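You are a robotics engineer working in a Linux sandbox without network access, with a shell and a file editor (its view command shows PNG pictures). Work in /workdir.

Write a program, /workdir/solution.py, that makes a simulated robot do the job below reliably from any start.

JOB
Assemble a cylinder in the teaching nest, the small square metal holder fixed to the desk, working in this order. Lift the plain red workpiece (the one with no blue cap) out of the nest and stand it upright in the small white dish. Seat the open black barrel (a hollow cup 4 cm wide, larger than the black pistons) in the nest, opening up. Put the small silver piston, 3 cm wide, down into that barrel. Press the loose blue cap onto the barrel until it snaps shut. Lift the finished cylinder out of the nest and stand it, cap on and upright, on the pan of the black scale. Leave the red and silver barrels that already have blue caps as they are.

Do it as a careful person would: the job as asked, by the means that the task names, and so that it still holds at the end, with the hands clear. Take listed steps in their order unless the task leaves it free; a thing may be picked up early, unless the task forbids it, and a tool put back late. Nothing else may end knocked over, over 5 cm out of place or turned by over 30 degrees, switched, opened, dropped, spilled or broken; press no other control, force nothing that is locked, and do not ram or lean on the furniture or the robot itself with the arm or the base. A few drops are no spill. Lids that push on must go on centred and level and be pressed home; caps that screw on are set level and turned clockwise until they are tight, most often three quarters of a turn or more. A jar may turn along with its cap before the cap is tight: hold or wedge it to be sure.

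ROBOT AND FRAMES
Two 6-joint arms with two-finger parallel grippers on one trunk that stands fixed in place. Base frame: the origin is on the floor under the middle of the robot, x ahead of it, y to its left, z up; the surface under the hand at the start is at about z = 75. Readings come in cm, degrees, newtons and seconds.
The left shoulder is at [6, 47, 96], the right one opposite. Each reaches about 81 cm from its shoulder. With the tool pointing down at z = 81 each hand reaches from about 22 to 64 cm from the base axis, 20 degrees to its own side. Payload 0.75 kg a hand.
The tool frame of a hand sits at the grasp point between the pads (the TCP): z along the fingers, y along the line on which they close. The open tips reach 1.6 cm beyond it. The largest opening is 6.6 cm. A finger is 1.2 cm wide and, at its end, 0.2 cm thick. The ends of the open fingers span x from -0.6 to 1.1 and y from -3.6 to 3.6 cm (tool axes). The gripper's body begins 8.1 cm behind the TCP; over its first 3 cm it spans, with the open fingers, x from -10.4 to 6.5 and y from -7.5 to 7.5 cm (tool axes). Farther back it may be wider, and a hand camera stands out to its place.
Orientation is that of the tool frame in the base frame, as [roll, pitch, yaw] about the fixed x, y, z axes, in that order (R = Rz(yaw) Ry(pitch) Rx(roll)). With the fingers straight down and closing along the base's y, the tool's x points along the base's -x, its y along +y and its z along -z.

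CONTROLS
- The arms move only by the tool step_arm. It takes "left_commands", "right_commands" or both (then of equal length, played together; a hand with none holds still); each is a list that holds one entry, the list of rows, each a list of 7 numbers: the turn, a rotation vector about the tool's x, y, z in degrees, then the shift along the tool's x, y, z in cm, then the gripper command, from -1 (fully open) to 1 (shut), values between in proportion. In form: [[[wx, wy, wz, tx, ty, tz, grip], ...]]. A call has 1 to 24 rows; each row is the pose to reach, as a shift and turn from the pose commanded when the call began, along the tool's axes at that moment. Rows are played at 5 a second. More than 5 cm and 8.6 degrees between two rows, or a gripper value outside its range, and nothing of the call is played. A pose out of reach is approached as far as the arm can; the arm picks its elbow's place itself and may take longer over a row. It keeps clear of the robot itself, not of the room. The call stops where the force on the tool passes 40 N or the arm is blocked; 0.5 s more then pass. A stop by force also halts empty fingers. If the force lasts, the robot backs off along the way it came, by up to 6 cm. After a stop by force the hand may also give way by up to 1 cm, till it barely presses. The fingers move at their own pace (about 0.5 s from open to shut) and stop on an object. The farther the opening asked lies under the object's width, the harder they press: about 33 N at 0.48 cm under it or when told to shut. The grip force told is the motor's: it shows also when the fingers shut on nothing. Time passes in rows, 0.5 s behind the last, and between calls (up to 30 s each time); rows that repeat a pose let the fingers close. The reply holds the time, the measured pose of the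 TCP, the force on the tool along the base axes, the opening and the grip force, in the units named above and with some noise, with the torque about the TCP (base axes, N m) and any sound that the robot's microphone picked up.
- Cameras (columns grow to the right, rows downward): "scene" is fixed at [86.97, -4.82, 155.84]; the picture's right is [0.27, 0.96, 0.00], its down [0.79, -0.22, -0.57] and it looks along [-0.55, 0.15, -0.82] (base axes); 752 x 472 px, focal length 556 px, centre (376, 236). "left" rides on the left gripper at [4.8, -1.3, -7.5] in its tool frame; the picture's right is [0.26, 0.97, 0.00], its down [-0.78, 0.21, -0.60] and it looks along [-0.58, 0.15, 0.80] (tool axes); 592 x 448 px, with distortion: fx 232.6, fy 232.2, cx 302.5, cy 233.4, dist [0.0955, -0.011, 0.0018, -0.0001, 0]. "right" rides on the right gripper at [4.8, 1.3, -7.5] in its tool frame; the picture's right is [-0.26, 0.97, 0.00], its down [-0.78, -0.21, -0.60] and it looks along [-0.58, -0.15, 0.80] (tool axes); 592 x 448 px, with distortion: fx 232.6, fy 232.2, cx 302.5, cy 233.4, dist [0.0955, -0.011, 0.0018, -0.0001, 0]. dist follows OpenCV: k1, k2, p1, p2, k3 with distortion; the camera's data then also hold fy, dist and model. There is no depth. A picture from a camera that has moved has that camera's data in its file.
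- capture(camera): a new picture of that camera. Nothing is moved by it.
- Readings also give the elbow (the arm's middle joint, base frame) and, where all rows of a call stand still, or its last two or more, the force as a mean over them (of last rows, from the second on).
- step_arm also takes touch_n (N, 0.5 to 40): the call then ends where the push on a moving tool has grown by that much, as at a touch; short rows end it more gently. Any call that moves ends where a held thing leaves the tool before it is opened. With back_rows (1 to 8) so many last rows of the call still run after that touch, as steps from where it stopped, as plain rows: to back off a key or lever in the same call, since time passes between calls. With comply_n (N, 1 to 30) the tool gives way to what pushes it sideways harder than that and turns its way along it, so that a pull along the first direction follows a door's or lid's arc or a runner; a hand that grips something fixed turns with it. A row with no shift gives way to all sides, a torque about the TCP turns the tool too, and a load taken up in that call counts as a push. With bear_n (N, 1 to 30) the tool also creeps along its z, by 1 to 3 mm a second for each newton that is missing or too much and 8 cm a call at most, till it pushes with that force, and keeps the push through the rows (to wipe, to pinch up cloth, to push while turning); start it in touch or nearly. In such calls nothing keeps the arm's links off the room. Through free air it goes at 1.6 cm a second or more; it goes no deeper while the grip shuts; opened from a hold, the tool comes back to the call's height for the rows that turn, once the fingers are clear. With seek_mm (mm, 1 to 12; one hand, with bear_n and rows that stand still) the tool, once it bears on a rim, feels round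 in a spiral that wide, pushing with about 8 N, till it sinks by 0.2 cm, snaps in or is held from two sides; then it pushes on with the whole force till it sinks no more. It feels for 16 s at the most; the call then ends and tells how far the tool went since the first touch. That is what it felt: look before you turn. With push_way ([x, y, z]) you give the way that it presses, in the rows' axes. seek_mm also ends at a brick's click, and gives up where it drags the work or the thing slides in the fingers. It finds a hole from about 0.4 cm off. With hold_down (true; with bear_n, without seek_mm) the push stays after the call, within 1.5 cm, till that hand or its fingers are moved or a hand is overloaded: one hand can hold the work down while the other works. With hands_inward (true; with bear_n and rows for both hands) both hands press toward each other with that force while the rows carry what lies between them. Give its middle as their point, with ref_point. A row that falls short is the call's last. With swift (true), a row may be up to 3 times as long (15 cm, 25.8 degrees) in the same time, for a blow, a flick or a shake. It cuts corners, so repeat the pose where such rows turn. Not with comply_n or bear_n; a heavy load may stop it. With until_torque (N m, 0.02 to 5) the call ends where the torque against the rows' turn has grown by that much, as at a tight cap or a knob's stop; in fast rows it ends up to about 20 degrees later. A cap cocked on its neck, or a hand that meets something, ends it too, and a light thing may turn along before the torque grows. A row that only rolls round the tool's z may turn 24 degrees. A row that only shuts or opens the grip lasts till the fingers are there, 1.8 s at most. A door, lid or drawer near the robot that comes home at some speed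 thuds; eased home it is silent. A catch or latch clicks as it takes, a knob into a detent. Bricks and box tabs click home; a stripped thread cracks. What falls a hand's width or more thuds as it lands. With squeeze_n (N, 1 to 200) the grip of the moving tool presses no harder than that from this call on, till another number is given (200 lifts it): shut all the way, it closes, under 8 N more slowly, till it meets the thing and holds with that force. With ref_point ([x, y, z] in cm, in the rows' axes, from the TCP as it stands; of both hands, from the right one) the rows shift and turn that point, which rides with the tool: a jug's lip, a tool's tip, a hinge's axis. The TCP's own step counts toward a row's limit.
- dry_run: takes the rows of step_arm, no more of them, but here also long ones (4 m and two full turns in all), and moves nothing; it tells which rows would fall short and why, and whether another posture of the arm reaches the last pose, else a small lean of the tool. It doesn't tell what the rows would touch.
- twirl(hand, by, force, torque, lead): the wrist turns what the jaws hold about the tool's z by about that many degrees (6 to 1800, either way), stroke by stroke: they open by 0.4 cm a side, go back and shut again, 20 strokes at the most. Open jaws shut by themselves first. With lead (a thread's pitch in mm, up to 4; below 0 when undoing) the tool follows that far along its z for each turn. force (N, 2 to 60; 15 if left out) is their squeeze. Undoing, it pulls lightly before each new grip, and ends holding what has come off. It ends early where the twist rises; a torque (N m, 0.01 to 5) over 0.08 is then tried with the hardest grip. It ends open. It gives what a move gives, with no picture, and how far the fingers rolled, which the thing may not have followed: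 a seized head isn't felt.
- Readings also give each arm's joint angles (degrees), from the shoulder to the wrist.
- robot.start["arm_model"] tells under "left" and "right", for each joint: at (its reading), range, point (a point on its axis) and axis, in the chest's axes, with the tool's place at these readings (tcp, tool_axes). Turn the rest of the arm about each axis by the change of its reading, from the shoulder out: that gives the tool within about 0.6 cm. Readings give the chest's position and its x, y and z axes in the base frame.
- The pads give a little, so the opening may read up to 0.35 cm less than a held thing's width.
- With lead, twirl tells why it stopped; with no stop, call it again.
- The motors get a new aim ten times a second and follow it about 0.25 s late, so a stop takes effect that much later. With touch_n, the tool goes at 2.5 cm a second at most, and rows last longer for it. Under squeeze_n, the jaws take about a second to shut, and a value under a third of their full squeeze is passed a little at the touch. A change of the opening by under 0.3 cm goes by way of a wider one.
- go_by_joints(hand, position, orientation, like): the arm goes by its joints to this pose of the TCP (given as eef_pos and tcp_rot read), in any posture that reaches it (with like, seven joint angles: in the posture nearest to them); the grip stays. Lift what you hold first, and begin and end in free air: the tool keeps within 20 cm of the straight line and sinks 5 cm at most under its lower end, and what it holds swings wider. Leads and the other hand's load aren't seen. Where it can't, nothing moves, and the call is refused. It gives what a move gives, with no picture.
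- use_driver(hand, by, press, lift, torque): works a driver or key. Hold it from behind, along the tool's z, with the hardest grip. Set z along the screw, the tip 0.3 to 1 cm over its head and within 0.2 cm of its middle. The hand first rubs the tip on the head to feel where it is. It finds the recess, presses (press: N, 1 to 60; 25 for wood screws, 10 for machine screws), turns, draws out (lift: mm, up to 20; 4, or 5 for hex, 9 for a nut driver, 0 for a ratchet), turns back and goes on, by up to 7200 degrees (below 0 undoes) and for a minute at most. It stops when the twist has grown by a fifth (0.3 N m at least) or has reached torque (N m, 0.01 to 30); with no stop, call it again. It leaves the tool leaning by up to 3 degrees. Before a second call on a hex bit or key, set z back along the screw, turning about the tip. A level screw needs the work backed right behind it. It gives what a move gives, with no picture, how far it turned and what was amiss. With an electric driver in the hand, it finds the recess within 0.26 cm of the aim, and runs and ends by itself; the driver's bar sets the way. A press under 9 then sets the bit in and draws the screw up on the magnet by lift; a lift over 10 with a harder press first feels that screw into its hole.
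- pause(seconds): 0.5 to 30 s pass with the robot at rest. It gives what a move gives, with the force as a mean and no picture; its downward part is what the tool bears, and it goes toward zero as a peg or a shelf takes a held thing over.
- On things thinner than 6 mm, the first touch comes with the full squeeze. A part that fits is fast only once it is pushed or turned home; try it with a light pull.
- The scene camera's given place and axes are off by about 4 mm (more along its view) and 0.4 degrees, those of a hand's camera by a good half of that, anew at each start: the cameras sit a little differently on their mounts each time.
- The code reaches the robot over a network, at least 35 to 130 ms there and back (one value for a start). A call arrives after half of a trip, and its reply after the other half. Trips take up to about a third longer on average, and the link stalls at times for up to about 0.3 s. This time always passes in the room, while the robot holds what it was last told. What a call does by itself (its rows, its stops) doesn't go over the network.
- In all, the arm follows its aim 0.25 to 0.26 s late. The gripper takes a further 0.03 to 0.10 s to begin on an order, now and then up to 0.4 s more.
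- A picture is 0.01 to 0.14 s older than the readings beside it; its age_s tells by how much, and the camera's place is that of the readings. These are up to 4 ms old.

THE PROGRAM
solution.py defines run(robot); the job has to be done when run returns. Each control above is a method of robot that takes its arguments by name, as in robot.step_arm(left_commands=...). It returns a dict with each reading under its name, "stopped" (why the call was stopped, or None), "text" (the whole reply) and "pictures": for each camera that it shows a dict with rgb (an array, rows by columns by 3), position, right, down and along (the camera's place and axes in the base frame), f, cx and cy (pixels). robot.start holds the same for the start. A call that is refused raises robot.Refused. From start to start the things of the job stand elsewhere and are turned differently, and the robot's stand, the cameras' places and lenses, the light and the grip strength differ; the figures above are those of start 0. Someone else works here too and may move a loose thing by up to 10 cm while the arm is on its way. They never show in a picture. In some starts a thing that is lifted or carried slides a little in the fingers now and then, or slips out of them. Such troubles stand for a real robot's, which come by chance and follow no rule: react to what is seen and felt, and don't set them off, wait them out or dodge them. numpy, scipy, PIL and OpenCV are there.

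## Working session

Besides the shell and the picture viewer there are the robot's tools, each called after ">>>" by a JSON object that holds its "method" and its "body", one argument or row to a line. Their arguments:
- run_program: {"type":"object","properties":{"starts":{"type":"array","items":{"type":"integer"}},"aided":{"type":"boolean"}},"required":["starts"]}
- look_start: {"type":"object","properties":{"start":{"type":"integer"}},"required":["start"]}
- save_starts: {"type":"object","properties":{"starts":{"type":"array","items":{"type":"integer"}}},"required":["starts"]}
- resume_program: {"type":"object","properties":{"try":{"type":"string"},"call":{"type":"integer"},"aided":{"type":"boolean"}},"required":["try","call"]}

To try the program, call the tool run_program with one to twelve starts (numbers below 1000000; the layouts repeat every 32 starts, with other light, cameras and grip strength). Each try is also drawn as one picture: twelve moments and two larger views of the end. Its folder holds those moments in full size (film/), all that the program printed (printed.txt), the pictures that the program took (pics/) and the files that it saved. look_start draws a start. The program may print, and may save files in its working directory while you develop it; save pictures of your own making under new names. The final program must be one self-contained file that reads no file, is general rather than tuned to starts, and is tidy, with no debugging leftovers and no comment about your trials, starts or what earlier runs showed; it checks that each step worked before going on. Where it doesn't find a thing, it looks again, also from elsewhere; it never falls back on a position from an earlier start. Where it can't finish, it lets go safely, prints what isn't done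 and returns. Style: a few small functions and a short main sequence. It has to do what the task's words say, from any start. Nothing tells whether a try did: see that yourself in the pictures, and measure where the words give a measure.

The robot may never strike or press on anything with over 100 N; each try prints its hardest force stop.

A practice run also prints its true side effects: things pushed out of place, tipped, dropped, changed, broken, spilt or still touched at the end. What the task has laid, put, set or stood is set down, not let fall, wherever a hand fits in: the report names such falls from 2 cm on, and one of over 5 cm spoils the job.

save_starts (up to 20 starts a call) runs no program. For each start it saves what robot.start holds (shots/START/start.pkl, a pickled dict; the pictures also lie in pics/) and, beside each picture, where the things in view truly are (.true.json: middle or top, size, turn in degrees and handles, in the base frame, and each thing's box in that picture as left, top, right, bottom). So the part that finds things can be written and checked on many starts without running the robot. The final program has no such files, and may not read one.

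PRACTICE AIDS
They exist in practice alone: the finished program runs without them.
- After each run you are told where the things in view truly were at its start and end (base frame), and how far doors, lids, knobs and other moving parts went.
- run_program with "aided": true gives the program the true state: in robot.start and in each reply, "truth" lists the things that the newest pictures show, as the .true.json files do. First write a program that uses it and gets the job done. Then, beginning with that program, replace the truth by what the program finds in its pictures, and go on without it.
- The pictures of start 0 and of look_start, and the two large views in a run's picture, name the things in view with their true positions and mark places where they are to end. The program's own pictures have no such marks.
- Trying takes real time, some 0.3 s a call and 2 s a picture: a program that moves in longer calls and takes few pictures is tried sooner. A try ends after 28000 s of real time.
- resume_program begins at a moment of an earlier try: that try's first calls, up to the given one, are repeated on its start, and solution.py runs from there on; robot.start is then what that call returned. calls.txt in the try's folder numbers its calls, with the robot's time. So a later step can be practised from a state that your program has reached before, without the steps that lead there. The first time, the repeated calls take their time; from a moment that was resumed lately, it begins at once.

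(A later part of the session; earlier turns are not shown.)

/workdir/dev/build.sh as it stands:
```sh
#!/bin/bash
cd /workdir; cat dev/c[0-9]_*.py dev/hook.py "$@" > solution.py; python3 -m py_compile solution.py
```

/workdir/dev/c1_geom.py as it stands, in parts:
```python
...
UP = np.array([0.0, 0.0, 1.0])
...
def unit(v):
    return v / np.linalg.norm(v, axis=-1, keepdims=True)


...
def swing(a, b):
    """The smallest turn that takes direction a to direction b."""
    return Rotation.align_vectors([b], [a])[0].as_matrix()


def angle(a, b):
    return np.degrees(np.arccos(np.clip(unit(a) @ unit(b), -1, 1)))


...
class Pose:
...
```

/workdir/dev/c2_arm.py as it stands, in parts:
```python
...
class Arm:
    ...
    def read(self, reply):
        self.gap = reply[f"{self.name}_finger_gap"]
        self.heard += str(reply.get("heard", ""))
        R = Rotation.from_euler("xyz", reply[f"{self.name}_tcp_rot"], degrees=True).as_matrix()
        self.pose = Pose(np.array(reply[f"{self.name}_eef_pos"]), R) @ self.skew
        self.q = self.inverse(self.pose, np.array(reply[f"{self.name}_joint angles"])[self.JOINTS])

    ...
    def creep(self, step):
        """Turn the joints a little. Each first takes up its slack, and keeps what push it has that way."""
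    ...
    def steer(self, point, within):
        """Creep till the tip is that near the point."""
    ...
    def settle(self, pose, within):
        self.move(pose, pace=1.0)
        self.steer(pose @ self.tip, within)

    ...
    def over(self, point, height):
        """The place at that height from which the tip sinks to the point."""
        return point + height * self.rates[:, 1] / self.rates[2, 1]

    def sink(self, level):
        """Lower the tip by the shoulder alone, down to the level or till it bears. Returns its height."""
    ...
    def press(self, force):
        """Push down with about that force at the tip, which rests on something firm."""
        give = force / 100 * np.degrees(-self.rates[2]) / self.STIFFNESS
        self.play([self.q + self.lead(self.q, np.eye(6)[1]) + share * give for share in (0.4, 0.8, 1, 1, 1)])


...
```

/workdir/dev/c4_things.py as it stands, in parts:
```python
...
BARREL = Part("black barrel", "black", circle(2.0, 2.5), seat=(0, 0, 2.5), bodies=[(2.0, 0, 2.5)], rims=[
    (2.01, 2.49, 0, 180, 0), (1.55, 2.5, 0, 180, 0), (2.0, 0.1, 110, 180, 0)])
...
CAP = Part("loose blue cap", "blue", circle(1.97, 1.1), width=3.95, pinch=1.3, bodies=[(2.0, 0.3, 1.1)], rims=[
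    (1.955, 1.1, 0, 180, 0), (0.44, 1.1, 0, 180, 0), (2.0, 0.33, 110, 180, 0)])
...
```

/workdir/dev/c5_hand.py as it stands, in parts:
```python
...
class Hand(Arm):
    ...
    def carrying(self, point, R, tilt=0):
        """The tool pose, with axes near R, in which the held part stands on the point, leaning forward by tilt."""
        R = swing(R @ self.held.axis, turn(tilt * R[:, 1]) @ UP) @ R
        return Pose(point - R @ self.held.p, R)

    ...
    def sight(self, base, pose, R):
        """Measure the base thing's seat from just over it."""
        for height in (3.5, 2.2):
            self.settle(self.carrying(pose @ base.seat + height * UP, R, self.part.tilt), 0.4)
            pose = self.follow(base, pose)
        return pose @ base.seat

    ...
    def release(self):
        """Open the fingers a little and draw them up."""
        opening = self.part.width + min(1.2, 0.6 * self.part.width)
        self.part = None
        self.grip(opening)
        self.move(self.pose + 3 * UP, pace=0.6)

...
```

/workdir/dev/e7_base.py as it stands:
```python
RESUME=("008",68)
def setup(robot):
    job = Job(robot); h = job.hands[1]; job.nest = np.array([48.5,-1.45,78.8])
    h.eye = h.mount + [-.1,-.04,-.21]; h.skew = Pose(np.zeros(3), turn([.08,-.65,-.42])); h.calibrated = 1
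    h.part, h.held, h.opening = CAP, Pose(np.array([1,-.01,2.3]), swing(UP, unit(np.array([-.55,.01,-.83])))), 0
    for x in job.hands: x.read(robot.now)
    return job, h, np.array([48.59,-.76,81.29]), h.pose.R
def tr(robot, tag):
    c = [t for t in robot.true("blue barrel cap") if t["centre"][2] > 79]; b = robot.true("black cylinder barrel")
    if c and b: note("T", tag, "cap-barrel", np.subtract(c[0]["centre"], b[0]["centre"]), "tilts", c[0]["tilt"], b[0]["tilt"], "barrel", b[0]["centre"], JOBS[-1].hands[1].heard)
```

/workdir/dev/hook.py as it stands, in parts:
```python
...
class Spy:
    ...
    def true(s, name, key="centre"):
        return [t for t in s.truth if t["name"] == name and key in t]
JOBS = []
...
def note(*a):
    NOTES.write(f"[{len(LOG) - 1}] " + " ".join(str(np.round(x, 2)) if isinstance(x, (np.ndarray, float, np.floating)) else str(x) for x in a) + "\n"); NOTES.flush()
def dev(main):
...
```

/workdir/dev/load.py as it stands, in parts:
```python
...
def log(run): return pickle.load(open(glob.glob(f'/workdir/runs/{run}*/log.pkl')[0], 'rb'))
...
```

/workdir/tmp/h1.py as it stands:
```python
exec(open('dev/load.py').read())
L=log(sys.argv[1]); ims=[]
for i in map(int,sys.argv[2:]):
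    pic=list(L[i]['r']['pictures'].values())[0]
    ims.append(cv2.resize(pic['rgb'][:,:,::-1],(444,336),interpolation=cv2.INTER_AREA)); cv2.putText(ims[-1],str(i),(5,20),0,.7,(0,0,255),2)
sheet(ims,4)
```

```bash
cd /workdir && cat > tmp/j1.py <<'EOF'
import pickle,sys,glob,numpy as np
L=pickle.load(open(glob.glob(f'runs/{sys.argv[1]}*/log.pkl')[0],'rb'))
for i,e in enumerate(L):
    if i<int(sys.argv[2]) or i>int(sys.argv[3]): continue
    r=e['r']; T=r.get('truth',[])
    c=[t for t in T if t['name']=='blue barrel cap' and 'centre' in t and t['centre'][2]>79]; b=[t for t in T if t['name']=='black cylinder barrel' and 'centre' in t]
    print(i,e['call'],r.get('heard'),r.get('right_ft_force'),r.get('right_finger_gap'),[(t['centre'],t['tilt']) for t in c+b])
EOF
python3 tmp/j1.py 010 10 23; python3 tmp/h1.py 010 21 22
```

```text
10 step_arm None [-11.4, -13.3, 1.2] 3.8 [([48.5, -1.0, 82.2], 12), ([48.6, -1.0, 80.0], 0)]
11 step_arm None [2.0, 3.8, -5.8] 3.8 [([48.5, -0.9, 82.2], 12), ([48.6, -1.0, 80.0], 0)]
12 step_arm None [5.7, 8.0, -5.4] 3.8 [([48.5, -0.9, 82.3], 12), ([48.6, -1.0, 80.0], 0)]
13 step_arm None [-9.5, -12.8, 4.2] 3.8 [([48.5, -1.0, 81.9], 12), ([48.6, -1.0, 80.1], 0)]
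14 step_arm None [-14.9, -17.3, 7.4] 3.8 [([48.5, -0.9, 81.9], 12), ([48.6, -1.0, 80.1], 1)]
15 step_arm None [-17.5, -20.2, 9.6] 3.8 [([48.8, -0.8, 81.9], 11), ([48.7, -1.0, 80.2], 4)]
16 step_arm None [-9.4, -9.6, 12.3] 3.8 [([48.9, -0.7, 81.9], 12), ([48.7, -0.9, 80.3], 8)]
17 step_arm snap [10.9, 12.8, -6.5] 3.8 [([48.9, -0.5, 83.4], 12), ([48.7, -0.7, 81.9], 12)]
18 step_arm None [-0.8, 0.3, -9.8] 3.8 [([48.6, -0.9, 84.8], 14), ([48.3, -1.1, 83.3], 14)]
19 step_arm None [21.2, 24.0, -2.0] 3.8 [([48.8, -0.7, 85.6], 12), ([48.6, -0.9, 84.1], 12)]
20 step_arm None [-4.6, -5.4, 2.9] 3.8 [([48.8, -0.9, 85.2], 13), ([48.5, -1.1, 83.8], 13)]
21 capture None None None [([48.8, -0.9, 85.2], 13), ([48.5, -1.1, 83.8], 13)]
22 capture None None None [([48.8, -0.9, 85.2], 13), ([48.5, -1.1, 83.7], 13)]
```

View /workdir/tmp/z.png

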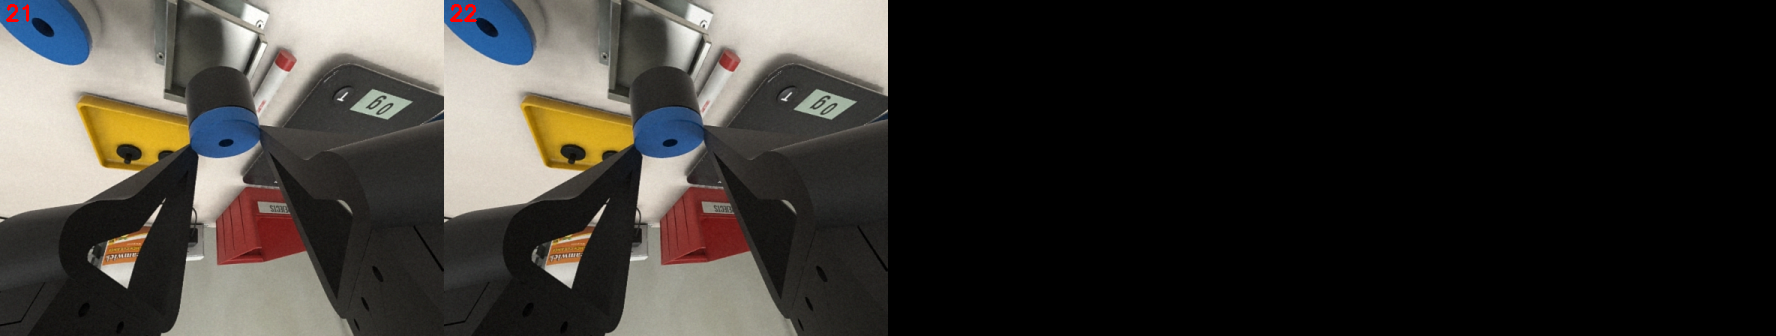

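```bash
cd /workdir && cat > dev/e8.py <<'EOF'
def tr2(robot, tag, R):
    c = [t for t in robot.true("blue barrel cap") if t["centre"][2] > 79]; b = robot.true("black cylinder barrel")
    f = np.cross(R[:,1], UP)
    if c and b:
        d = np.subtract(c[0]["centre"], b[0]["centre"]) - f * (0.55 * np.sin(np.radians(c[0]["tilt"])) + 1.25 * np.sin(np.radians(b[0]["tilt"])))
        note("T", tag, "fwd/side/up", np.array([d @ f, d @ R[:,1], d[2] - 1.5]), "tilts", c[0]["tilt"], b[0]["tilt"], "barrel", b[0]["centre"], JOBS[-1].hands[1].heard)
TRIALS = [(0,0.15,8),(0,-0.4,8),(0.15,0,8),(-0.3,-0.15,8),(0,0.3,8),(0,-0.55,8)]
def main(robot):
    job, h, rim, R = setup(robot); f = np.cross(R[:,1], UP)
    n = int(open("/workdir/tmp/count").read()); open("/workdir/tmp/count", "w").write(str(n + 1))
    ahead, aside, CAP.tilt = TRIALS[n]
    note("=== trial", ahead, aside, CAP.tilt)
    rim = h.sight(BARREL, Pose(rim - BARREL.seat), R)
    aim = rim + ahead * f + aside * R[:,1]
    h.settle(h.carrying(h.over(aim - 0.4 * f, 1.0), R, CAP.tilt), .2); h.steer(h.over(aim - 0.4 * f, .6), .12); tr2(robot, "over", R)
    h.sink(aim[2] - 1); tr2(robot, "on rim", R); note("read", h.pose @ h.tip - rim)
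    for k in range(3):
        h.creep(h.NIMBLE * (np.linalg.pinv(h.rates * h.NIMBLE) @ (0.3 * f - 0.05 * UP))); tr2(robot, "slid", R); note("read", h.pose @ h.tip - rim, h.aim - h.q)
        if "snap" in h.heard: break
    for force in (6, 12):
        if "snap" in h.heard: break
        h.press(force); tr2(robot, f"press {force}", R); note("read", h.pose @ h.tip - rim)
    h.release(); tr2(robot, "released", R)
run = dev(main)
EOF
echo 0 > tmp/count; dev/build.sh dev/e7_base.py dev/e8.py
```

```text
(no output)
```

>>> {"method": "resume_program", "body": {
  "try": "008_start5",
  "call": 127,
  "aided": true
}}

```text
start 5: the program ran to its end; ended at 217 s after 24 calls; force stops 0; side effects: none; picture: runs/011_start5/film.png
truly, at the start (base frame, cm): red workpiece middle [48.5, -1.5, 80.0], turned -90.0 degrees; white weighing dish top [32.9, 2.2, 75.2], turned -94.0 degrees; black cylinder barrel middle [56.8, -17.6, 76.2], turned -97.0 degrees; teaching nest on the desk top [48.5, -1.5, 78.8], turned -90.0 degrees; silver piston middle [59.7, -3.5, 76.4], turned -90.0 degrees; black cylinder barrel top [56.8, -17.6, 75.3], turned -97.0 degrees; parts scale pan top [58.8, 18.0, 76.8], turned -90.0 degrees; blue barrel cap middle [50.0, -19.0, 77.8], turned -90.0 degrees; red cylinder barrel middle [50.0, -19.0, 76.2], turned -90.0 degrees; blue barrel cap middle [50.0, -11.0, 77.8], turned -90.0 degrees; white weighing dish middle [32.9, 2.2, 75.6], turned -94.0 degrees; parts scale tare button middle [48.4, 12.5, 76.9], slid to -0.0 (shut 0.0, open 0.2); grey workpiece pallet middle [54.5, -35.0, 75.6], turned -90.0 degrees; silver cylinder barrel middle [50.0, -11.0, 76.2], turned -90.0 degrees; marker pen middle [54.0,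 5.0, 75.9], turned -2.0 degrees; parts scale middle [57.0, 18.0, 75.9], turned -90.0 degrees
truly, at the end (base frame, cm): red workpiece middle [33.0, 2.3, 76.6], turned -75.0 degrees; white weighing dish top [33.0, 2.4, 75.2], turned -94.0 degrees; black cylinder barrel middle [48.6, -1.1, 80.0], turned -84.0 degrees; teaching nest on the desk top [48.5, -1.5, 78.8], turned -90.0 degrees; silver piston middle [48.6, -1.1, 80.2], turned -99.0 degrees; black cylinder barrel top [48.6, -1.1, 79.1], turned -84.0 degrees; parts scale pan top [58.8, 18.0, 76.8], turned -90.0 degrees; blue barrel cap middle [48.6, -1.1, 81.7], turned -98.0 degrees; marker pen middle [54.0, 5.0, 75.9], turned -2.0 degrees; blue barrel cap middle [50.0, -11.0, 77.8], turned -90.0 degrees; silver cylinder barrel middle [50.0, -11.0, 76.2], turned -90.0 degrees; parts scale tare button middle [48.4, 12.5, 76.9], slid to -0.0 (shut 0.0, open 0.2); yellow piston tray middle [62.0, -6.0, 75.8], turned -90.0 degrees; black piston middle [64.3, -3.5, 76.4], turned -90.0 degrees; white weighing dish middle [33.0, 2.4, 75.6], turned -94.0 degrees; black piston middle [64.3, -8.5, 76.4], turned -90.0 degrees
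truly, parts that move: parts scale tare button slides from 0 (shut) to 2 (open) mm: -0 at the start, -0 to -0 on the way, -0 at the end
```

>>> {"method": "resume_program", "body": {
  "try": "008_start5",
  "call": 127,
  "aided": true
}}

```text
start 5: the program ran to its end; ended at 219 s after 25 calls; force stops 0; side effects: none; picture: runs/012_start5/film.png
truly, at the start (base frame, cm): red workpiece middle [48.5, -1.5, 80.0], turned -90.0 degrees; white weighing dish top [32.9, 2.2, 75.2], turned -94.0 degrees; black cylinder barrel middle [56.8, -17.6, 76.2], turned -97.0 degrees; teaching nest on the desk top [48.5, -1.5, 78.8], turned -90.0 degrees; silver piston middle [59.7, -3.5, 76.4], turned -90.0 degrees; black cylinder barrel top [56.8, -17.6, 75.3], turned -97.0 degrees; parts scale pan top [58.8, 18.0, 76.8], turned -90.0 degrees; blue barrel cap middle [50.0, -19.0, 77.8], turned -90.0 degrees; red cylinder barrel middle [50.0, -19.0, 76.2], turned -90.0 degrees; blue barrel cap middle [50.0, -11.0, 77.8], turned -90.0 degrees; white weighing dish middle [32.9, 2.2, 75.6], turned -94.0 degrees; parts scale tare button middle [48.4, 12.5, 76.9], slid to -0.0 (shut 0.0, open 0.2); grey workpiece pallet middle [54.5, -35.0, 75.6], turned -90.0 degrees; silver cylinder barrel middle [50.0, -11.0, 76.2], turned -90.0 degrees; marker pen middle [54.0, 5.0, 75.9], turned -2.0 degrees; parts scale middle [57.0, 18.0, 75.9], turned -90.0 degrees
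truly, at the end (base frame, cm): red workpiece middle [33.0, 2.3, 76.6], turned -75.0 degrees; white weighing dish top [33.0, 2.4, 75.2], turned -94.0 degrees; black cylinder barrel middle [48.6, -1.0, 80.0], turned -82.0 degrees; teaching nest on the desk top [48.5, -1.5, 78.8], turned -90.0 degrees; silver piston middle [48.6, -1.0, 80.2], turned -100.0 degrees; black cylinder barrel top [48.6, -1.0, 79.1], turned -82.0 degrees; parts scale pan top [58.8, 18.0, 76.8], turned -90.0 degrees; blue barrel cap middle [49.5, -0.6, 81.8], turned -84.0 degrees; marker pen middle [54.0, 5.0, 75.9], turned -2.0 degrees; blue barrel cap middle [50.0, -11.0, 77.8], turned -90.0 degrees; silver cylinder barrel middle [50.0, -11.0, 76.2], turned -90.0 degrees; parts scale tare button middle [48.4, 12.5, 76.9], slid to -0.0 (shut 0.0, open 0.2); yellow piston tray middle [62.0, -6.0, 75.8], turned -90.0 degrees; black piston middle [64.3, -3.5, 76.4], turned -90.0 degrees; black piston middle [64.3, -8.5, 76.4], turned -90.0 degrees; white weighing dish middle [33.0, 2.4, 75.6], turned -94.0 degrees
truly, parts that move: parts scale tare button slides from 0 (shut) to 2 (open) mm: -0 at the start, -0 to -0 on the way, -0 at the end
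```

>>> {"method": "resume_program", "body": {
  "try": "008_start5",
  "call": 127,
  "aided": true
}}

```text
start 5: the program ran to its end; ended at 206 s after 17 calls; force stops 0; side effects: none; picture: runs/013_start5/film.png
truly, at the start (base frame, cm): red workpiece middle [48.5, -1.5, 80.0], turned -90.0 degrees; white weighing dish top [32.9, 2.2, 75.2], turned -94.0 degrees; black cylinder barrel middle [56.8, -17.6, 76.2], turned -97.0 degrees; teaching nest on the desk top [48.5, -1.5, 78.8], turned -90.0 degrees; silver piston middle [59.7, -3.5, 76.4], turned -90.0 degrees; black cylinder barrel top [56.8, -17.6, 75.3], turned -97.0 degrees; parts scale pan top [58.8, 18.0, 76.8], turned -90.0 degrees; blue barrel cap middle [50.0, -19.0, 77.8], turned -90.0 degrees; red cylinder barrel middle [50.0, -19.0, 76.2], turned -90.0 degrees; blue barrel cap middle [50.0, -11.0, 77.8], turned -90.0 degrees; white weighing dish middle [32.9, 2.2, 75.6], turned -94.0 degrees; parts scale tare button middle [48.4, 12.5, 76.9], slid to -0.0 (shut 0.0, open 0.2); grey workpiece pallet middle [54.5, -35.0, 75.6], turned -90.0 degrees; silver cylinder barrel middle [50.0, -11.0, 76.2], turned -90.0 degrees; marker pen middle [54.0, 5.0, 75.9], turned -2.0 degrees; parts scale middle [57.0, 18.0, 75.9], turned -90.0 degrees
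truly, at the end (base frame, cm): red workpiece middle [33.0, 2.3, 76.6], turned -75.0 degrees; white weighing dish top [33.0, 2.4, 75.2], turned -94.0 degrees; black cylinder barrel middle [48.6, -1.1, 80.0], turned -85.0 degrees; teaching nest on the desk top [48.5, -1.5, 78.8], turned -90.0 degrees; silver piston middle [48.5, -1.1, 80.2], turned -102.0 degrees; black cylinder barrel top [48.6, -1.1, 79.1], turned -85.0 degrees; parts scale pan top [58.8, 18.0, 76.8], turned -90.0 degrees; blue barrel cap middle [48.6, -1.1, 81.6], turned -87.0 degrees; marker pen middle [54.0, 5.0, 75.9], turned -2.0 degrees; blue barrel cap middle [50.0, -11.0, 77.8], turned -90.0 degrees; silver cylinder barrel middle [50.0, -11.0, 76.2], turned -90.0 degrees; parts scale tare button middle [48.4, 12.5, 76.9], slid to -0.0 (shut 0.0, open 0.2); yellow piston tray middle [62.0, -6.0, 75.8], turned -90.0 degrees; black piston middle [64.3, -3.5, 76.4], turned -90.0 degrees; white weighing dish middle [33.0, 2.4, 75.6], turned -94.0 degrees; blue barrel cap middle [50.0, -19.0, 77.8], turned -90.0 degrees
truly, parts that move: parts scale tare button slides from 0 (shut) to 2 (open) mm: -0 at the start, -0 to -0 on the way, -0 at the end
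```

>>> {"method": "resume_program", "body": {
  "try": "008_start5",
  "call": 127,
  "aided": true
}}

```text
start 5: the program ran to its end; ended at 207 s after 17 calls; force stops 0; side effects: none; picture: runs/014_start5/film.png
truly, at the start (base frame, cm): red workpiece middle [48.5, -1.5, 80.0], turned -90.0 degrees; white weighing dish top [32.9, 2.2, 75.2], turned -94.0 degrees; black cylinder barrel middle [56.8, -17.6, 76.2], turned -97.0 degrees; teaching nest on the desk top [48.5, -1.5, 78.8], turned -90.0 degrees; silver piston middle [59.7, -3.5, 76.4], turned -90.0 degrees; black cylinder barrel top [56.8, -17.6, 75.3], turned -97.0 degrees; parts scale pan top [58.8, 18.0, 76.8], turned -90.0 degrees; blue barrel cap middle [50.0, -19.0, 77.8], turned -90.0 degrees; red cylinder barrel middle [50.0, -19.0, 76.2], turned -90.0 degrees; blue barrel cap middle [50.0, -11.0, 77.8], turned -90.0 degrees; white weighing dish middle [32.9, 2.2, 75.6], turned -94.0 degrees; parts scale tare button middle [48.4, 12.5, 76.9], slid to -0.0 (shut 0.0, open 0.2); grey workpiece pallet middle [54.5, -35.0, 75.6], turned -90.0 degrees; silver cylinder barrel middle [50.0, -11.0, 76.2], turned -90.0 degrees; marker pen middle [54.0, 5.0, 75.9], turned -2.0 degrees; parts scale middle [57.0, 18.0, 75.9], turned -90.0 degrees
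truly, at the end (base frame, cm): red workpiece middle [33.0, 2.3, 76.6], turned -75.0 degrees; white weighing dish top [33.0, 2.4, 75.2], turned -94.0 degrees; black cylinder barrel middle [48.6, -1.1, 80.0], turned -81.0 degrees; teaching nest on the desk top [48.5, -1.5, 78.8], turned -90.0 degrees; silver piston middle [48.6, -1.1, 80.2], turned -98.0 degrees; black cylinder barrel top [48.6, -1.1, 79.1], turned -81.0 degrees; parts scale pan top [58.8, 18.0, 76.8], turned -90.0 degrees; blue barrel cap middle [48.6, -1.1, 81.6], turned -84.0 degrees; marker pen middle [54.0, 5.0, 75.9], turned -2.0 degrees; blue barrel cap middle [50.0, -11.0, 77.8], turned -90.0 degrees; silver cylinder barrel middle [50.0, -11.0, 76.2], turned -90.0 degrees; parts scale tare button middle [48.4, 12.5, 76.9], slid to -0.0 (shut 0.0, open 0.2); yellow piston tray middle [62.0, -6.0, 75.8], turned -90.0 degrees; black piston middle [64.3, -3.5, 76.4], turned -90.0 degrees; white weighing dish middle [33.0, 2.4, 75.6], turned -94.0 degrees; blue barrel cap middle [50.0, -19.0, 77.8], turned -90.0 degrees
truly, parts that move: parts scale tare button slides from 0 (shut) to 2 (open) mm: -0 at the start, -0 to -0 on the way, -0 at the end
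```

```bash
cd /workdir; for r in 011 012 013 014; do cat runs/${r}_start5/notes.txt | grep " T \|===\|read"; done
```

```text
[0] === trial 0 0.15 8
[13] T over fwd/side/up [-0.07  0.24  0.9 ] tilts 9 0 barrel [48.6, -1.0, 80.0] 
[15] T on rim fwd/side/up [-0.12  0.24  0.4 ] tilts 10 2 barrel [48.6, -1.0, 80.1] 
[15] read [-0.22  0.06  0.25]
[16] T slid fwd/side/up [-0.04  0.22  0.2 ] tilts 9 9 barrel [48.7, -0.9, 80.3] 
[16] read [-0.01  0.25  0.28] [ 0.05  0.32 -0.21 -0.61 -0.67  0.32]
[17] T slid fwd/side/up [-0.01  0.16  0.2 ] tilts 10 11 barrel [48.7, -0.9, 80.4] 
[17] read [0.19 0.3  0.29] [-0.05  0.37 -0.29 -0.43 -1.19  0.28]
[18] T slid fwd/side/up [0.04 0.09 0.1 ] tilts 18 20 barrel [48.7, -0.8, 80.6] 
[18] read [0.59 0.56 0.44] [-0.1   0.42 -0.28  0.16 -0.94 -0.25]
[19] T press 6 fwd/side/up [0.1  0.17 0.1 ] tilts 19 19 barrel [48.7, -0.9, 80.6] 
[19] read [0.54 0.5  0.4 ]
[20] T press 12 fwd/side/up [ 0.06 -0.03  0.2 ] tilts 16 11 barrel [48.6, -0.9, 80.3] 
[20] read [0.3  0.24 0.13]
[23] T released fwd/side/up [0.   0.02 0.2 ] tilts 0 0 barrel [48.6, -1.1, 80.0] 
[0] === trial 0 -0.4 8
[13] T over fwd/side/up [-0.02 -0.25  0.8 ] tilts 9 0 barrel [48.6, -1.0, 80.0] 
[16] T on rim fwd/side/up [ 0.08 -0.23  0.4 ] tilts 8 2 barrel [48.7, -1.0, 80.1] 
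[16] read [ 0.22 -0.24  0.25]
[17] T slid fwd/side/up [ 0.27 -0.16  0.2 ] tilts 6 7 barrel [48.7, -1.0, 80.3] 
[17] read [ 0.44 -0.05  0.27] [-0.11  0.43 -0.33  0.04 -0.56 -0.02]
[18] T slid fwd/side/up [ 0.51 -0.1   0.2 ] tilts 7 8 barrel [48.7, -1.0, 80.3] 
[18] read [0.65 0.19 0.24] [-0.09  0.34 -0.26 -0.18 -0.63  0.03]
[19] T slid fwd/side/up [ 0.86 -0.23  0.2 ] tilts 7 10 barrel [48.7, -0.9, 80.3] 
[19] read [1.04 0.4  0.27] [ 0.07  0.33 -0.32 -0.19 -0.35  0.06]
[20] T press 6 fwd/side/up [ 0.98 -0.14  0.2 ] tilts 7 7 barrel [48.6, -1.0, 80.2] 
[20] read [0.98 0.38 0.17]
[21] T press 12 fwd/side/up [ 0.99 -0.09  0.3 ] tilts 4 4 barrel [48.6, -1.0, 80.1] 
[21] read [0.85 0.3  0.12]
[24] T released fwd/side/up [ 0.98 -0.12  0.3 ] tilts 0 0 barrel [48.6, -1.0, 80.0] 
[0] === trial 0.15 0 8
[8] T over fwd/side/up [-0.04  0.11  0.9 ] tilts 10 0 barrel [48.6, -1.0, 80.0] 
[11] T on rim fwd/side/up [0.03 0.05 0.2 ] tilts 9 1 barrel [48.6, -1.0, 80.1] 
[11] read [-0.07 -0.1   0.07]
[12] T slid fwd/side/up [0.05 0.13 0.3 ] tilts 8 3 barrel [48.7, -1.0, 80.1] 
[12] read [0.07 0.04 0.11] [-0.01  0.51 -0.35 -0.47 -0.78  0.36]
[13] T slid fwd/side/up [0.05 0.02 0.  ] tilts 10 10 barrel [48.7, -0.9, 80.4] snap
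[13] read [0.3  0.21 0.13] [-0.14  0.41 -0.28 -0.07 -1.    0.06]
[16] T released fwd/side/up [0.   0.01 0.1 ] tilts 0 0 barrel [48.6, -1.1, 80.0] snap
[0] === trial -0.3 -0.15 8
[7] T over fwd/side/up [-0.41 -0.13  0.9 ] tilts 9 0 barrel [48.6, -1.0, 80.0] 
[10] T on rim fwd/side/up [-0.29 -0.1   0.3 ] tilts 10 0 barrel [48.6, -1.0, 80.0] 
[10] read [-0.27 -0.36  0.11]
[11] T slid fwd/side/up [-0.11  0.02  0.2 ] tilts 9 1 barrel [48.7, -1.0, 80.1] 
[11] read [-0.07 -0.13  0.08] [-0.12  0.25 -0.14 -0.13 -0.67  0.1 ]
[12] T slid fwd/side/up [0.02 0.05 0.3 ] tilts 8 2 barrel [48.7, -1.0, 80.1] 
[12] read [ 0.06 -0.01  0.13] [-0.02  0.41 -0.43 -0.45 -1.04  0.21]
[13] T slid fwd/side/up [0.02 0.02 0.  ] tilts 11 11 barrel [48.7, -0.9, 80.4] snap
[13] read [0.31 0.19 0.16] [-0.15  0.32 -0.1  -0.02 -1.37 -0.1 ]
[16] T released fwd/side/up [0.   0.01 0.1 ] tilts 0 0 barrel [48.6, -1.1, 80.0] snap
```

```bash
cd /workdir && cat dev/load.py; cat runs/012_start5/notes.txt | head -30; python3 tmp/j1.py 012 0 17
```

```text
import glob, pickle, json, sys, time
def note(*a): pass
for _f in sorted(glob.glob('/workdir/dev/c[0-9]_*.py')): exec(compile(open(_f).read(), _f, 'exec'))
np.set_printoptions(suppress=True, linewidth=200, precision=2)
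def start(i): return pickle.load(open(f'/workdir/shots/{i}/start.pkl', 'rb'))
def things(i):
    out = []
    for c in ['scene', 'left', 'right']: out += json.load(open(f'/workdir/shots/{i}/pics/000_{c}.true.json'))['things']
    return out
def truth(i):
    out = {}
    for t in things(i):
        n = t['name'] + ('' if 'centre' in t else ' top')
        if n == 'blue barrel cap' and t['centre'][2] > 76.5: n = 'capped'
        out[n] = t
    if 'teaching nest on the desk top' in out:
        N = np.array(out['teaching nest on the desk top']['top'])
        for n, d in (('parts scale', (8.5, 19.5, -2.9)), ('silver piston', (11.2, -2, -2.4)), ('blue barrel cap', (16.5, -17.5, -3.25))):
            out.setdefault(n, dict(centre=(N + d).tolist()))
    return out
def log(run): return pickle.load(open(glob.glob(f'/workdir/runs/{run}*/log.pkl')[0], 'rb'))
def draw(view, items, box=None, k=3, gamma=0.8, size=70, text=None):
    """items: list of (outline, pose)"""
    pts = [view.project((pose @ o(pose.inv @ view.pose.p)[:, :3])[view.shows(pose @ o(pose.inv @ view.pose.p)[:, :3])]) for o, pose in items]
    c = view.project(items[0][1] @ items[0][0](np.array([9., 0, 9]))[:, :3].mean(0)) if box is None else np.array(box)
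    x, y = np.clip(c - size, -390, 500).astype(int)
    im = cv2.copyMakeBorder(view.picture['rgb'], 400, 600, 400, 600, 0)[y + 400:y + 400 + 2 * size, x + 400:x + 400 + 2 * size, ::-1]
    im = cv2.resize((255 * (im / 255) ** gamma).astype('uint8'), None, fx=k, fy=k, interpolation=cv2.INTER_CUBIC)
    for P, col in zip(pts, [(0, 255, 0), (255, 0, 255), (0, 255, 255)] * 3):
        for q in P: cv2.circle(im, tuple((((q - [x, y] + .5) * k - .5) * 16).round().astype(int)), 12, col, -1, cv2.LINE_AA, 4)
    if text: cv2.putText(im, text, (3, 16), 0, 0.55, (0, 0, 255), 2)
    return im
def sheet(ims, cols, path='/workdir/tmp/z.png'):
    ims = list(ims) + [np.zeros_like(ims[0])] * (-len(ims) % cols)
    cv2.imwrite(path, np.vstack([np.hstack(ims[k:k + cols]) for k in range(0, len(ims), cols)]))
def views(L, name, err=(0, 0, 0)):
    """index -> View of hand camera, tool pose from the camera pose (no skew)"""
    s = L[0]['r']; gap = OPEN; out = {}
    mount = Pose(np.array(s[name + '_eef_pos']), Rotation.from_euler('xyz', s[name + '_tcp_rot'], degrees=True).as_matrix()).inv @ camera_pose(s['pictures'][name])
    for i, l in enumerate(L):
        gap = l['r'].get(name + '_finger_gap', gap)
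        if l['call'] == 'capture' and l['kw']['camera'] == name:
            pic = l['r']['pictures'][name]; tool = camera_pose(pic) @ mount.inv
            v = View(pic, tool @ (mount + np.array(err)), tool, gap); v.truth = l['r'].get('truth')
            out[i] = v
    return out
class _Fake: Refused = KeyError
def joints(L, name):
    """call index -> (commanded joints per row, joints before, joints after, pose after)"""
    r = _Fake(); r.start = L[0]['r']; arm = Arm(r, name); out = {}; cmd = None
    for i, l in enumerate(L[1:], 1):
        q0 = arm.q.copy()
        if l['call'] == 'go_by_joints' and l['kw']['hand'] == name:
            cmd = Pose(np.array(l['kw']['position']), Rotation.from_euler('xyz', l['kw']['orientation'], degrees=True).as_matrix()); arm.read(l['r'])
        elif l['call'] == 'step_arm' and name + '_commands' in l['kw']:
            poses = [cmd @ Pose(np.array(x[3:6]), turn(x[:3])) for x in l['kw'][name + '_commands'][0]]; cmd = poses[-1]
            arm.read(l['r']); qs = []; q = arm.q
            for p in poses[::-1]: q = arm.inverse(p, q); qs.append(q)
            out[i] = (np.array(qs[::-1]), q0, arm.q.copy(), arm.pose)
    return out, arm
[0] === trial 0 -0.4 8
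[2]   steer [0.03 0.05 0.25] lead [-0.12 -0.26 -1.32  0.14  0.75 -0.14]
[3] right held [ 1.   -0.01  2.3 ] [-0.55  0.   -0.83] 0.9 3.8
[3] right follow black barrel [48.69 -0.84 78.74] [0.08 1.02] 0.69 skew [ 0.08 -0.65 -0.42]
[4]   steer [-0.04 -0.03  0.15] lead [ 0.09 -0.43 -0.85  0.08 -0.12 -0.14]
[5] right held [ 0.99 -0.01  2.3 ] [-0.55  0.01 -0.83] 0.9 3.8
[5] right follow black barrel [48.72 -0.77 78.71] [0.24 0.64] 0.72 skew [-0.22 -0.89 -0.28]
[6]   steer [ 0.09 -0.08  0.21] lead [-0.31 -0.42 -0.27  0.32 -0.08 -0.54]
[7]   steer [0.08 0.11 0.23] lead [-0.   -2.84 -0.47 -0.15 -0.06 -0.09]
[8]   steer [-0.03  0.02  0.11] lead [-0.04 -2.98 -0.35  0.28 -0.4  -0.29]
[8]   steer [-0.07 -0.03 -0.29] lead [-0.04 -2.98 -0.35  0.28 -0.4  -0.29]
[9]   steer [-0.06 -0.14 -0.25] lead [ 0.04 -0.28 -0.43  0.01  0.17  0.19]
[10]   steer [0.1  0.08 0.29] lead [-0.02 -0.6  -0.23 -0.24 -0.19 -0.12]
[11]   steer [-0.03  0.06  0.2 ] lead [ 0.02 -2.89 -0.37 -0.12 -0.38 -0.02]
[12]   steer [ 0.15 -0.01  0.18] lead [ 0.01 -3.01 -0.42 -0.28 -0.    0.27]
[13]   steer [-0.1  -0.06  0.03] lead [ 0.   -3.06 -0.46 -0.11  0.    0.08]
[13] T over fwd/side/up [-0.02 -0.25  0.8 ] tilts 9 0 barrel [48.6, -1.0, 80.0] 
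[13]   sink 1.57 lead [ 0.   -3.06 -0.46 -0.11  0.    0.08]
[14]   sink 1.34 lead [-0.04 -0.3  -0.18  0.16 -0.06 -0.16]
[15]   sink 1.32 lead [ 0.02  0.18 -0.36  0.1   0.07 -0.05]
[16]   sink 1.25 lead [-0.02  0.57 -0.27  0.01 -0.02  0.06]
[16] T on rim fwd/side/up [ 0.08 -0.23  0.4 ] tilts 8 2 barrel [48.7, -1.0, 80.1] 
[16] read [ 0.22 -0.24  0.25]
[17] T slid fwd/side/up [ 0.27 -0.16  0.2 ] tilts 6 7 barrel [48.7, -1.0, 80.3] 
[17] read [ 0.44 -0.05  0.27] [-0.11  0.43 -0.33  0.04 -0.56 -0.02]
[18] T slid fwd/side/up [ 0.51 -0.1   0.2 ] tilts 7 8 barrel [48.7, -1.0, 80.3] 
[18] read [0.65 0.19 0.24] [-0.09  0.34 -0.26 -0.18 -0.63  0.03]
[19] T slid fwd/side/up [ 0.86 -0.23  0.2 ] tilts 7 10 barrel [48.7, -0.9, 80.3] 
[19] read [1.04 0.4  0.27] [ 0.07  0.33 -0.32 -0.19 -0.35  0.06]
[20] T press 6 fwd/side/up [ 0.98 -0.14  0.2 ] tilts 7 7 barrel [48.6, -1.0, 80.2] 
0 start None [0.0, 0.3, 0.3] 6.6 [([56.8, -17.6, 76.2], 0)]
1 go_by_joints None [1.8, 2.7, -0.4] 3.8 [([48.7, -0.8, 84.1], 0), ([48.6, -1.0, 80.0], 0)]
2 step_arm None [-16.9, -18.5, -0.2] 3.8 [([48.6, -0.9, 85.1], 9), ([48.6, -1.0, 80.0], 0)]
3 capture None None None [([48.6, -0.9, 85.1], 9), ([48.6, -1.0, 80.0], 0)]
4 step_arm None [-14.6, -18.3, 1.4] 3.8 [([48.8, -0.8, 83.8], 9), ([48.6, -1.0, 80.0], 0)]
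5 capture None None None [([48.8, -0.8, 83.8], 9), ([48.6, -1.0, 80.0], 0)]
6 step_arm None [2.4, 4.9, 4.2] 3.8 [([48.7, -1.2, 82.5], 9), ([48.6, -1.0, 80.0], 0)]
7 step_arm None [3.1, 1.7, -6.9] 3.8 [([48.7, -1.4, 82.5], 9), ([48.6, -1.0, 80.0], 0)]
8 step_arm None [6.4, 5.9, -5.9] 3.8 [([48.8, -1.3, 82.6], 9), ([48.6, -1.0, 80.0], 0)]
9 step_arm None [1.0, 0.8, 4.0] 3.8 [([48.8, -1.2, 82.6], 9), ([48.6, -1.0, 80.0], 0)]
10 step_arm None [-15.3, -17.6, 0.8] 3.8 [([48.6, -1.4, 82.0], 10), ([48.6, -1.0, 80.0], 0)]
11 step_arm None [0.2, 1.2, -7.4] 3.8 [([48.7, -1.3, 82.1], 10), ([48.6, -1.0, 80.0], 0)]
12 step_arm None [12.9, 15.7, -4.8] 3.8 [([48.6, -1.3, 82.1], 10), ([48.6, -1.0, 80.0], 0)]
13 step_arm None [1.5, 1.2, -7.4] 3.8 [([48.8, -1.2, 82.3], 9), ([48.6, -1.0, 80.0], 0)]
14 step_arm None [-7.1, -9.6, 4.5] 3.8 [([48.9, -1.2, 82.0], 9), ([48.6, -1.0, 80.0], 0)]
15 step_arm None [-3.0, -3.7, 8.4] 3.8 [([48.9, -1.1, 82.0], 9), ([48.7, -1.0, 80.1], 1)]
16 step_arm None [-1.7, -1.7, 11.0] 3.8 [([49.0, -1.1, 82.0], 8), ([48.7, -1.0, 80.1], 2)]
17 step_arm None [-12.8, -14.7, 11.5] 3.78 [([49.2, -0.9, 82.0], 6), ([48.7, -1.0, 80.3], 7)]
```

```bash
cd /workdir && cat > tmp/j2.py <<'EOF'
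exec(open('/workdir/dev/load.py').read())
S=log('008')[0]['r']
for run in sys.argv[1:]:
    L=log(run); rows=[]
    held=Pose(np.array([1,-.01,2.3]), swing(UP, unit(np.array([-.55,.01,-.83]))))
    for i,e in enumerate(L[1:],1):
        r=e['r']
        if 'right_eef_pos' not in r: continue
        T=r['truth']; c=[t for t in T if t['name']=='blue barrel cap' and 'centre' in t and t['centre'][2]>79][0]
        tool=Pose(np.array(r['right_eef_pos']),Rotation.from_euler('xyz',r['right_tcp_rot'],degrees=True).as_matrix())
        f=np.cross(tool.R[:,1],UP); cp=tool@held@np.array([0,0,.55]); d=c['centre']-cp
        print(run,i,np.array([d@f,d@tool.R[:,1],d[2]]),round(angle((tool@held).axis,UP),1),c['tilt'],np.array(r['right_joint angles']),r['right_ft_force'], round(np.degrees(np.arctan2(f[1],f[0]))))
        if c['centre'][2]<81.95: break
EOF
python3 tmp/j2.py 011 012 014
```

```text
011 1 [-0.05 -0.21 -0.1 ] 0.4 0 [ 50.5  41.6   0.   71.2 -16.3  36.1  29.7] [1.4, 2.0, -1.1] 32
011 2 [-0.05 -0.13  0.02] 8.6 9 [49.5 45.5  0.  59.3 -8.5 51.5 21.9] [-16.6, -18.2, -0.3] 32
011 4 [-0.09 -0.09 -0.04] 8.9 9 [49.5 47.   0.  58.7 -8.9 51.  22.3] [-13.0, -15.7, 2.2] 31
011 6 [-0.07 -0.09 -0.07] 8.9 9 [49.9 47.8  0.  59.6 -9.8 49.5 23.2] [-0.4, -0.3, 3.6] 32
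011 7 [-0.03 -0.08  0.  ] 8.9 9 [49.9 47.8  0.  59.6 -9.8 49.5 23.2] [2.7, 1.9, 4.7] 32
011 8 [-0.06 -0.16 -0.07] 10.3 10 [49.9 48.4  0.  59.5 -9.8 50.5 23.1] [-5.8, -8.1, 2.5] 31
012 1 [-0.06 -0.2  -0.1 ] 0.4 0 [ 50.5  41.6   0.   71.2 -16.3  36.1  29.7] [1.8, 2.7, -0.4] 32
012 2 [-0.07 -0.11  0.01] 8.6 9 [49.5 45.5  0.  59.2 -8.5 51.6 21.9] [-16.9, -18.5, -0.2] 32
012 4 [-0.03 -0.1  -0.03] 8.7 9 [49.7 47.1  0.  58.7 -9.6 51.  22.7] [-14.6, -18.3, 1.4] 31
012 6 [-0.07 -0.15 -0.04] 9.0 9 [49.5 47.4  0.  60.5 -9.6 49.  22.8] [2.4, 4.9, 4.2] 32
012 7 [-0.09 -0.16 -0.02] 9.3 9 [ 49.5  47.4   0.   60.5 -10.   49.4  22.8] [3.1, 1.7, -6.9] 32
012 8 [-0.08 -0.14 -0.04] 8.9 9 [ 49.5  47.4   0.   60.5 -10.2  49.2  23. ] [6.4, 5.9, -5.9] 31
012 9 [-0.08 -0.16  0.  ] 8.7 9 [49.5 47.4  0.  60.5 -9.9 48.9 23. ] [1.0, 0.8, 4.0] 32
012 10 [-0.11 -0.12 -0.05] 9.7 10 [49.5 47.9  0.  60.4 -9.9 49.4 22.9] [-15.3, -17.6, 0.8] 31
012 11 [-0.09 -0.04 -0.04] 9.4 10 [ 49.5  47.9   0.   60.3 -10.1  49.3  23. ] [0.2, 1.2, -7.4] 31
012 12 [-0.06 -0.14 -0.06] 9.6 10 [49.5 47.8  0.  60.3 -9.5 49.5 22.8] [12.9, 15.7, -4.8] 31
012 13 [-0.07 -0.07 -0.02] 9.0 9 [ 49.5  47.8   0.   60.3 -10.1  49.   22.7] [1.5, 1.2, -7.4] 32
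012 14 [-0.04 -0.14 -0.09] 9.0 9 [ 49.5  48.    0.   60.3 -10.2  48.8  22.8] [-7.1, -9.6, 4.5] 32
012 15 [-0.08 -0.04 -0.07] 8.8 9 [ 49.5  48.2   0.   60.1 -10.3  48.7  22.9] [-3.0, -3.7, 8.4] 32
012 16 [-0.06 -0.14  0.  ] 8.7 8 [ 49.5  48.3   0.   60.1 -10.4  48.4  22.9] [-1.7, -1.7, 11.0] 32
012 17 [-0.06 -0.12 -0.02] 7.9 6 [ 49.6  48.4   0.   60.  -11.   47.6  22.8] [-12.8, -14.7, 11.5] 32
012 18 [-0.09 -0.15  0.01] 7.2 7 [ 49.7  48.7   0.   59.8 -11.6  46.9  22.9] [-14.4, -14.9, 9.0] 33
012 19 [-0.08 -0.16 -0.02] 6.1 7 [ 49.6  48.9   0.   59.8 -12.   45.7  22.8] [-5.7, -7.0, 9.3] 33
012 20 [-0.1  -0.12 -0.02] 6.2 7 [ 49.5  48.9   0.   59.8 -11.4  45.7  22.9] [-4.7, -5.7, 11.4] 33
014 1 [-0.05 -0.22 -0.08] 0.4 0 [ 50.5  41.6   0.   71.3 -16.3  36.   29.8] [0.0, 0.3, -1.6] 32
014 2 [-0.06 -0.15 -0.03] 8.7 9 [49.5 45.5  0.  59.1 -8.4 51.7 21.9] [-17.2, -18.8, -0.2] 32
014 4 [-0.11 -0.09 -0.04] 8.7 9 [49.7 46.9  0.  58.7 -9.5 51.  22.8] [-10.3, -13.1, 2.8] 31
014 6 [-0.08 -0.1  -0.03] 8.8 9 [49.7 46.9  0.  61.4 -9.7 48.5 23.2] [16.2, 20.4, -4.3] 32
014 7 [-0.04 -0.15 -0.01] 9.3 9 [49.7 47.   0.  61.5 -9.9 48.8 23.2] [-8.0, -10.8, 2.4] 31
014 8 [-0.1  -0.07 -0.01] 9.6 10 [ 49.7  47.5   0.   61.4 -10.   48.7  23.3] [-14.3, -18.7, 1.9] 31
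```

```bash
cd /workdir && cat > dev/e8.py <<'EOF'
def tr2(robot, tag, R, h, rim):
    c = [t for t in robot.true("blue barrel cap") if t["centre"][2] > 79]; b = robot.true("black cylinder barrel")
    f = np.cross(R[:,1], UP); e = h.pose @ h.tip - rim
    if c and b:
        d = np.subtract(c[0]["centre"], b[0]["centre"]) - f * (0.55 * np.sin(np.radians(c[0]["tilt"])) + 1.25 * np.sin(np.radians(b[0]["tilt"])))
        note("T", tag, np.array([d @ f, d @ R[:,1], d[2] - 1.5]), "tilts", c[0]["tilt"], b[0]["tilt"], "read", np.array([e @ f, e @ R[:,1], e[2]]), (h.aim - h.q)[1], JOBS[-1].hands[1].heard)
TRIALS = [(0,0.15,11),(0,-0.25,11),(0.15,0,11),(-0.3,0.15,11),(0,0.3,11),(0,-0.4,11)]
def main(robot):
    job, h, rim, R = setup(robot); f = np.cross(R[:,1], UP)
    n = int(open("/workdir/tmp/count").read()); open("/workdir/tmp/count", "w").write(str(n + 1))
    ahead, aside, CAP.tilt = TRIALS[n]
    note("=== trial", ahead, aside, CAP.tilt)
    rim = h.sight(BARREL, Pose(rim - BARREL.seat), R)
    aim = rim + ahead * f + aside * R[:,1]
    h.settle(h.carrying(h.over(aim - 0.7 * f, 0.9), R, CAP.tilt), .15); tr2(robot, "over", R, h, rim)
    h.sink(aim[2] - 1); tr2(robot, "on rim", R, h, rim)
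    for k in (-0.25, 0, 0.25, 0.45, 0.6, 0.1):
        miss = (aim + k * f - h.pose @ h.tip) * [1, 1, 0] - 0.05 * UP
        h.creep(h.NIMBLE * (np.linalg.pinv(h.rates * h.NIMBLE) @ miss)); tr2(robot, f"slid {k}", R, h, rim)
        if "snap" in h.heard: break
    for force in (6, 12):
        if "snap" in h.heard: break
        h.press(force); tr2(robot, f"press {force}", R, h, rim)
    h.release(); tr2(robot, "released", R, h, rim)
run = dev(main)
EOF
echo 0 > tmp/count; dev/build.sh dev/e7_base.py dev/e8.py
```

```text
(no output)
```

>>> {"method": "resume_program", "body": {
  "try": "008_start5",
  "call": 127,
  "aided": true
}}

```text
start 5: the program ran to its end; ended at 214 s after 21 calls; force stops 0; side effects: none; picture: runs/015_start5/film.png
truly, at the start (base frame, cm): red workpiece middle [48.5, -1.5, 80.0], turned -90.0 degrees; white weighing dish top [32.9, 2.2, 75.2], turned -94.0 degrees; black cylinder barrel middle [56.8, -17.6, 76.2], turned -97.0 degrees; teaching nest on the desk top [48.5, -1.5, 78.8], turned -90.0 degrees; silver piston middle [59.7, -3.5, 76.4], turned -90.0 degrees; black cylinder barrel top [56.8, -17.6, 75.3], turned -97.0 degrees; parts scale pan top [58.8, 18.0, 76.8], turned -90.0 degrees; blue barrel cap middle [50.0, -19.0, 77.8], turned -90.0 degrees; red cylinder barrel middle [50.0, -19.0, 76.2], turned -90.0 degrees; blue barrel cap middle [50.0, -11.0, 77.8], turned -90.0 degrees; white weighing dish middle [32.9, 2.2, 75.6], turned -94.0 degrees; parts scale tare button middle [48.4, 12.5, 76.9], slid to -0.0 (shut 0.0, open 0.2); grey workpiece pallet middle [54.5, -35.0, 75.6], turned -90.0 degrees; silver cylinder barrel middle [50.0, -11.0, 76.2], turned -90.0 degrees; marker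 pen middle [54.0, 5.0, 75.9], turned -2.0 degrees; parts scale middle [57.0, 18.0, 75.9], turned -90.0 degrees
truly, at the end (base frame, cm): red workpiece middle [33.0, 2.3, 76.6], turned -75.0 degrees; white weighing dish top [33.0, 2.4, 75.2], turned -94.0 degrees; black cylinder barrel middle [48.5, -1.1, 80.0], turned -86.0 degrees; teaching nest on the desk top [48.5, -1.5, 78.8], turned -90.0 degrees; silver piston middle [48.5, -1.1, 80.2], turned -102.0 degrees; black cylinder barrel top [48.5, -1.1, 79.1], turned -86.0 degrees; parts scale pan top [58.8, 18.0, 76.8], turned -90.0 degrees; blue barrel cap middle [48.5, -1.1, 81.6], turned -83.0 degrees; marker pen middle [54.0, 5.0, 75.9], turned -2.0 degrees; blue barrel cap middle [50.0, -11.0, 77.8], turned -90.0 degrees; silver cylinder barrel middle [50.0, -11.0, 76.2], turned -90.0 degrees; parts scale tare button middle [48.4, 12.5, 76.9], slid to -0.0 (shut 0.0, open 0.2); yellow piston tray middle [62.0, -6.0, 75.8], turned -90.0 degrees; black piston middle [64.3, -3.5, 76.4], turned -90.0 degrees; white weighing dish middle [33.0, 2.4, 75.6], turned -94.0 degrees; blue barrel cap middle [50.0, -19.0, 77.8], turned -90.0 degrees
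truly, parts that move: parts scale tare button slides from 0 (shut) to 2 (open) mm: -0 at the start, -0 to -0 on the way, -0 at the end
```

>>> {"method": "resume_program", "body": {
  "try": "008_start5",
  "call": 127,
  "aided": true
}}

```text
start 5: the program ran to its end; ended at 207 s after 17 calls; force stops 0; side effects: none; picture: runs/016_start5/film.png
truly, at the start (base frame, cm): red workpiece middle [48.5, -1.5, 80.0], turned -90.0 degrees; white weighing dish top [32.9, 2.2, 75.2], turned -94.0 degrees; black cylinder barrel middle [56.8, -17.6, 76.2], turned -97.0 degrees; teaching nest on the desk top [48.5, -1.5, 78.8], turned -90.0 degrees; silver piston middle [59.7, -3.5, 76.4], turned -90.0 degrees; black cylinder barrel top [56.8, -17.6, 75.3], turned -97.0 degrees; parts scale pan top [58.8, 18.0, 76.8], turned -90.0 degrees; blue barrel cap middle [50.0, -19.0, 77.8], turned -90.0 degrees; red cylinder barrel middle [50.0, -19.0, 76.2], turned -90.0 degrees; blue barrel cap middle [50.0, -11.0, 77.8], turned -90.0 degrees; white weighing dish middle [32.9, 2.2, 75.6], turned -94.0 degrees; parts scale tare button middle [48.4, 12.5, 76.9], slid to -0.0 (shut 0.0, open 0.2); grey workpiece pallet middle [54.5, -35.0, 75.6], turned -90.0 degrees; silver cylinder barrel middle [50.0, -11.0, 76.2], turned -90.0 degrees; marker pen middle [54.0, 5.0, 75.9], turned -2.0 degrees; parts scale middle [57.0, 18.0, 75.9], turned -90.0 degrees
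truly, at the end (base frame, cm): red workpiece middle [33.0, 2.3, 76.6], turned -75.0 degrees; white weighing dish top [33.0, 2.4, 75.2], turned -94.0 degrees; black cylinder barrel middle [48.5, -1.1, 80.0], turned -81.0 degrees; teaching nest on the desk top [48.5, -1.5, 78.8], turned -90.0 degrees; silver piston middle [48.5, -1.1, 80.2], turned -98.0 degrees; black cylinder barrel top [48.5, -1.1, 79.1], turned -81.0 degrees; parts scale pan top [58.8, 18.0, 76.8], turned -90.0 degrees; blue barrel cap middle [48.5, -1.1, 81.6], turned -86.0 degrees; marker pen middle [54.0, 5.0, 75.9], turned -2.0 degrees; blue barrel cap middle [50.0, -11.0, 77.8], turned -90.0 degrees; silver cylinder barrel middle [50.0, -11.0, 76.2], turned -90.0 degrees; parts scale tare button middle [48.4, 12.5, 76.9], slid to -0.0 (shut 0.0, open 0.2); yellow piston tray middle [62.0, -6.0, 75.8], turned -90.0 degrees; black piston middle [64.3, -3.5, 76.4], turned -90.0 degrees; white weighing dish middle [33.0, 2.4, 75.6], turned -94.0 degrees; blue barrel cap middle [50.0, -19.0, 77.8], turned -90.0 degrees
truly, parts that move: parts scale tare button slides from 0 (shut) to 2 (open) mm: -0 at the start, -0 to -0 on the way, -0 at the end
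```

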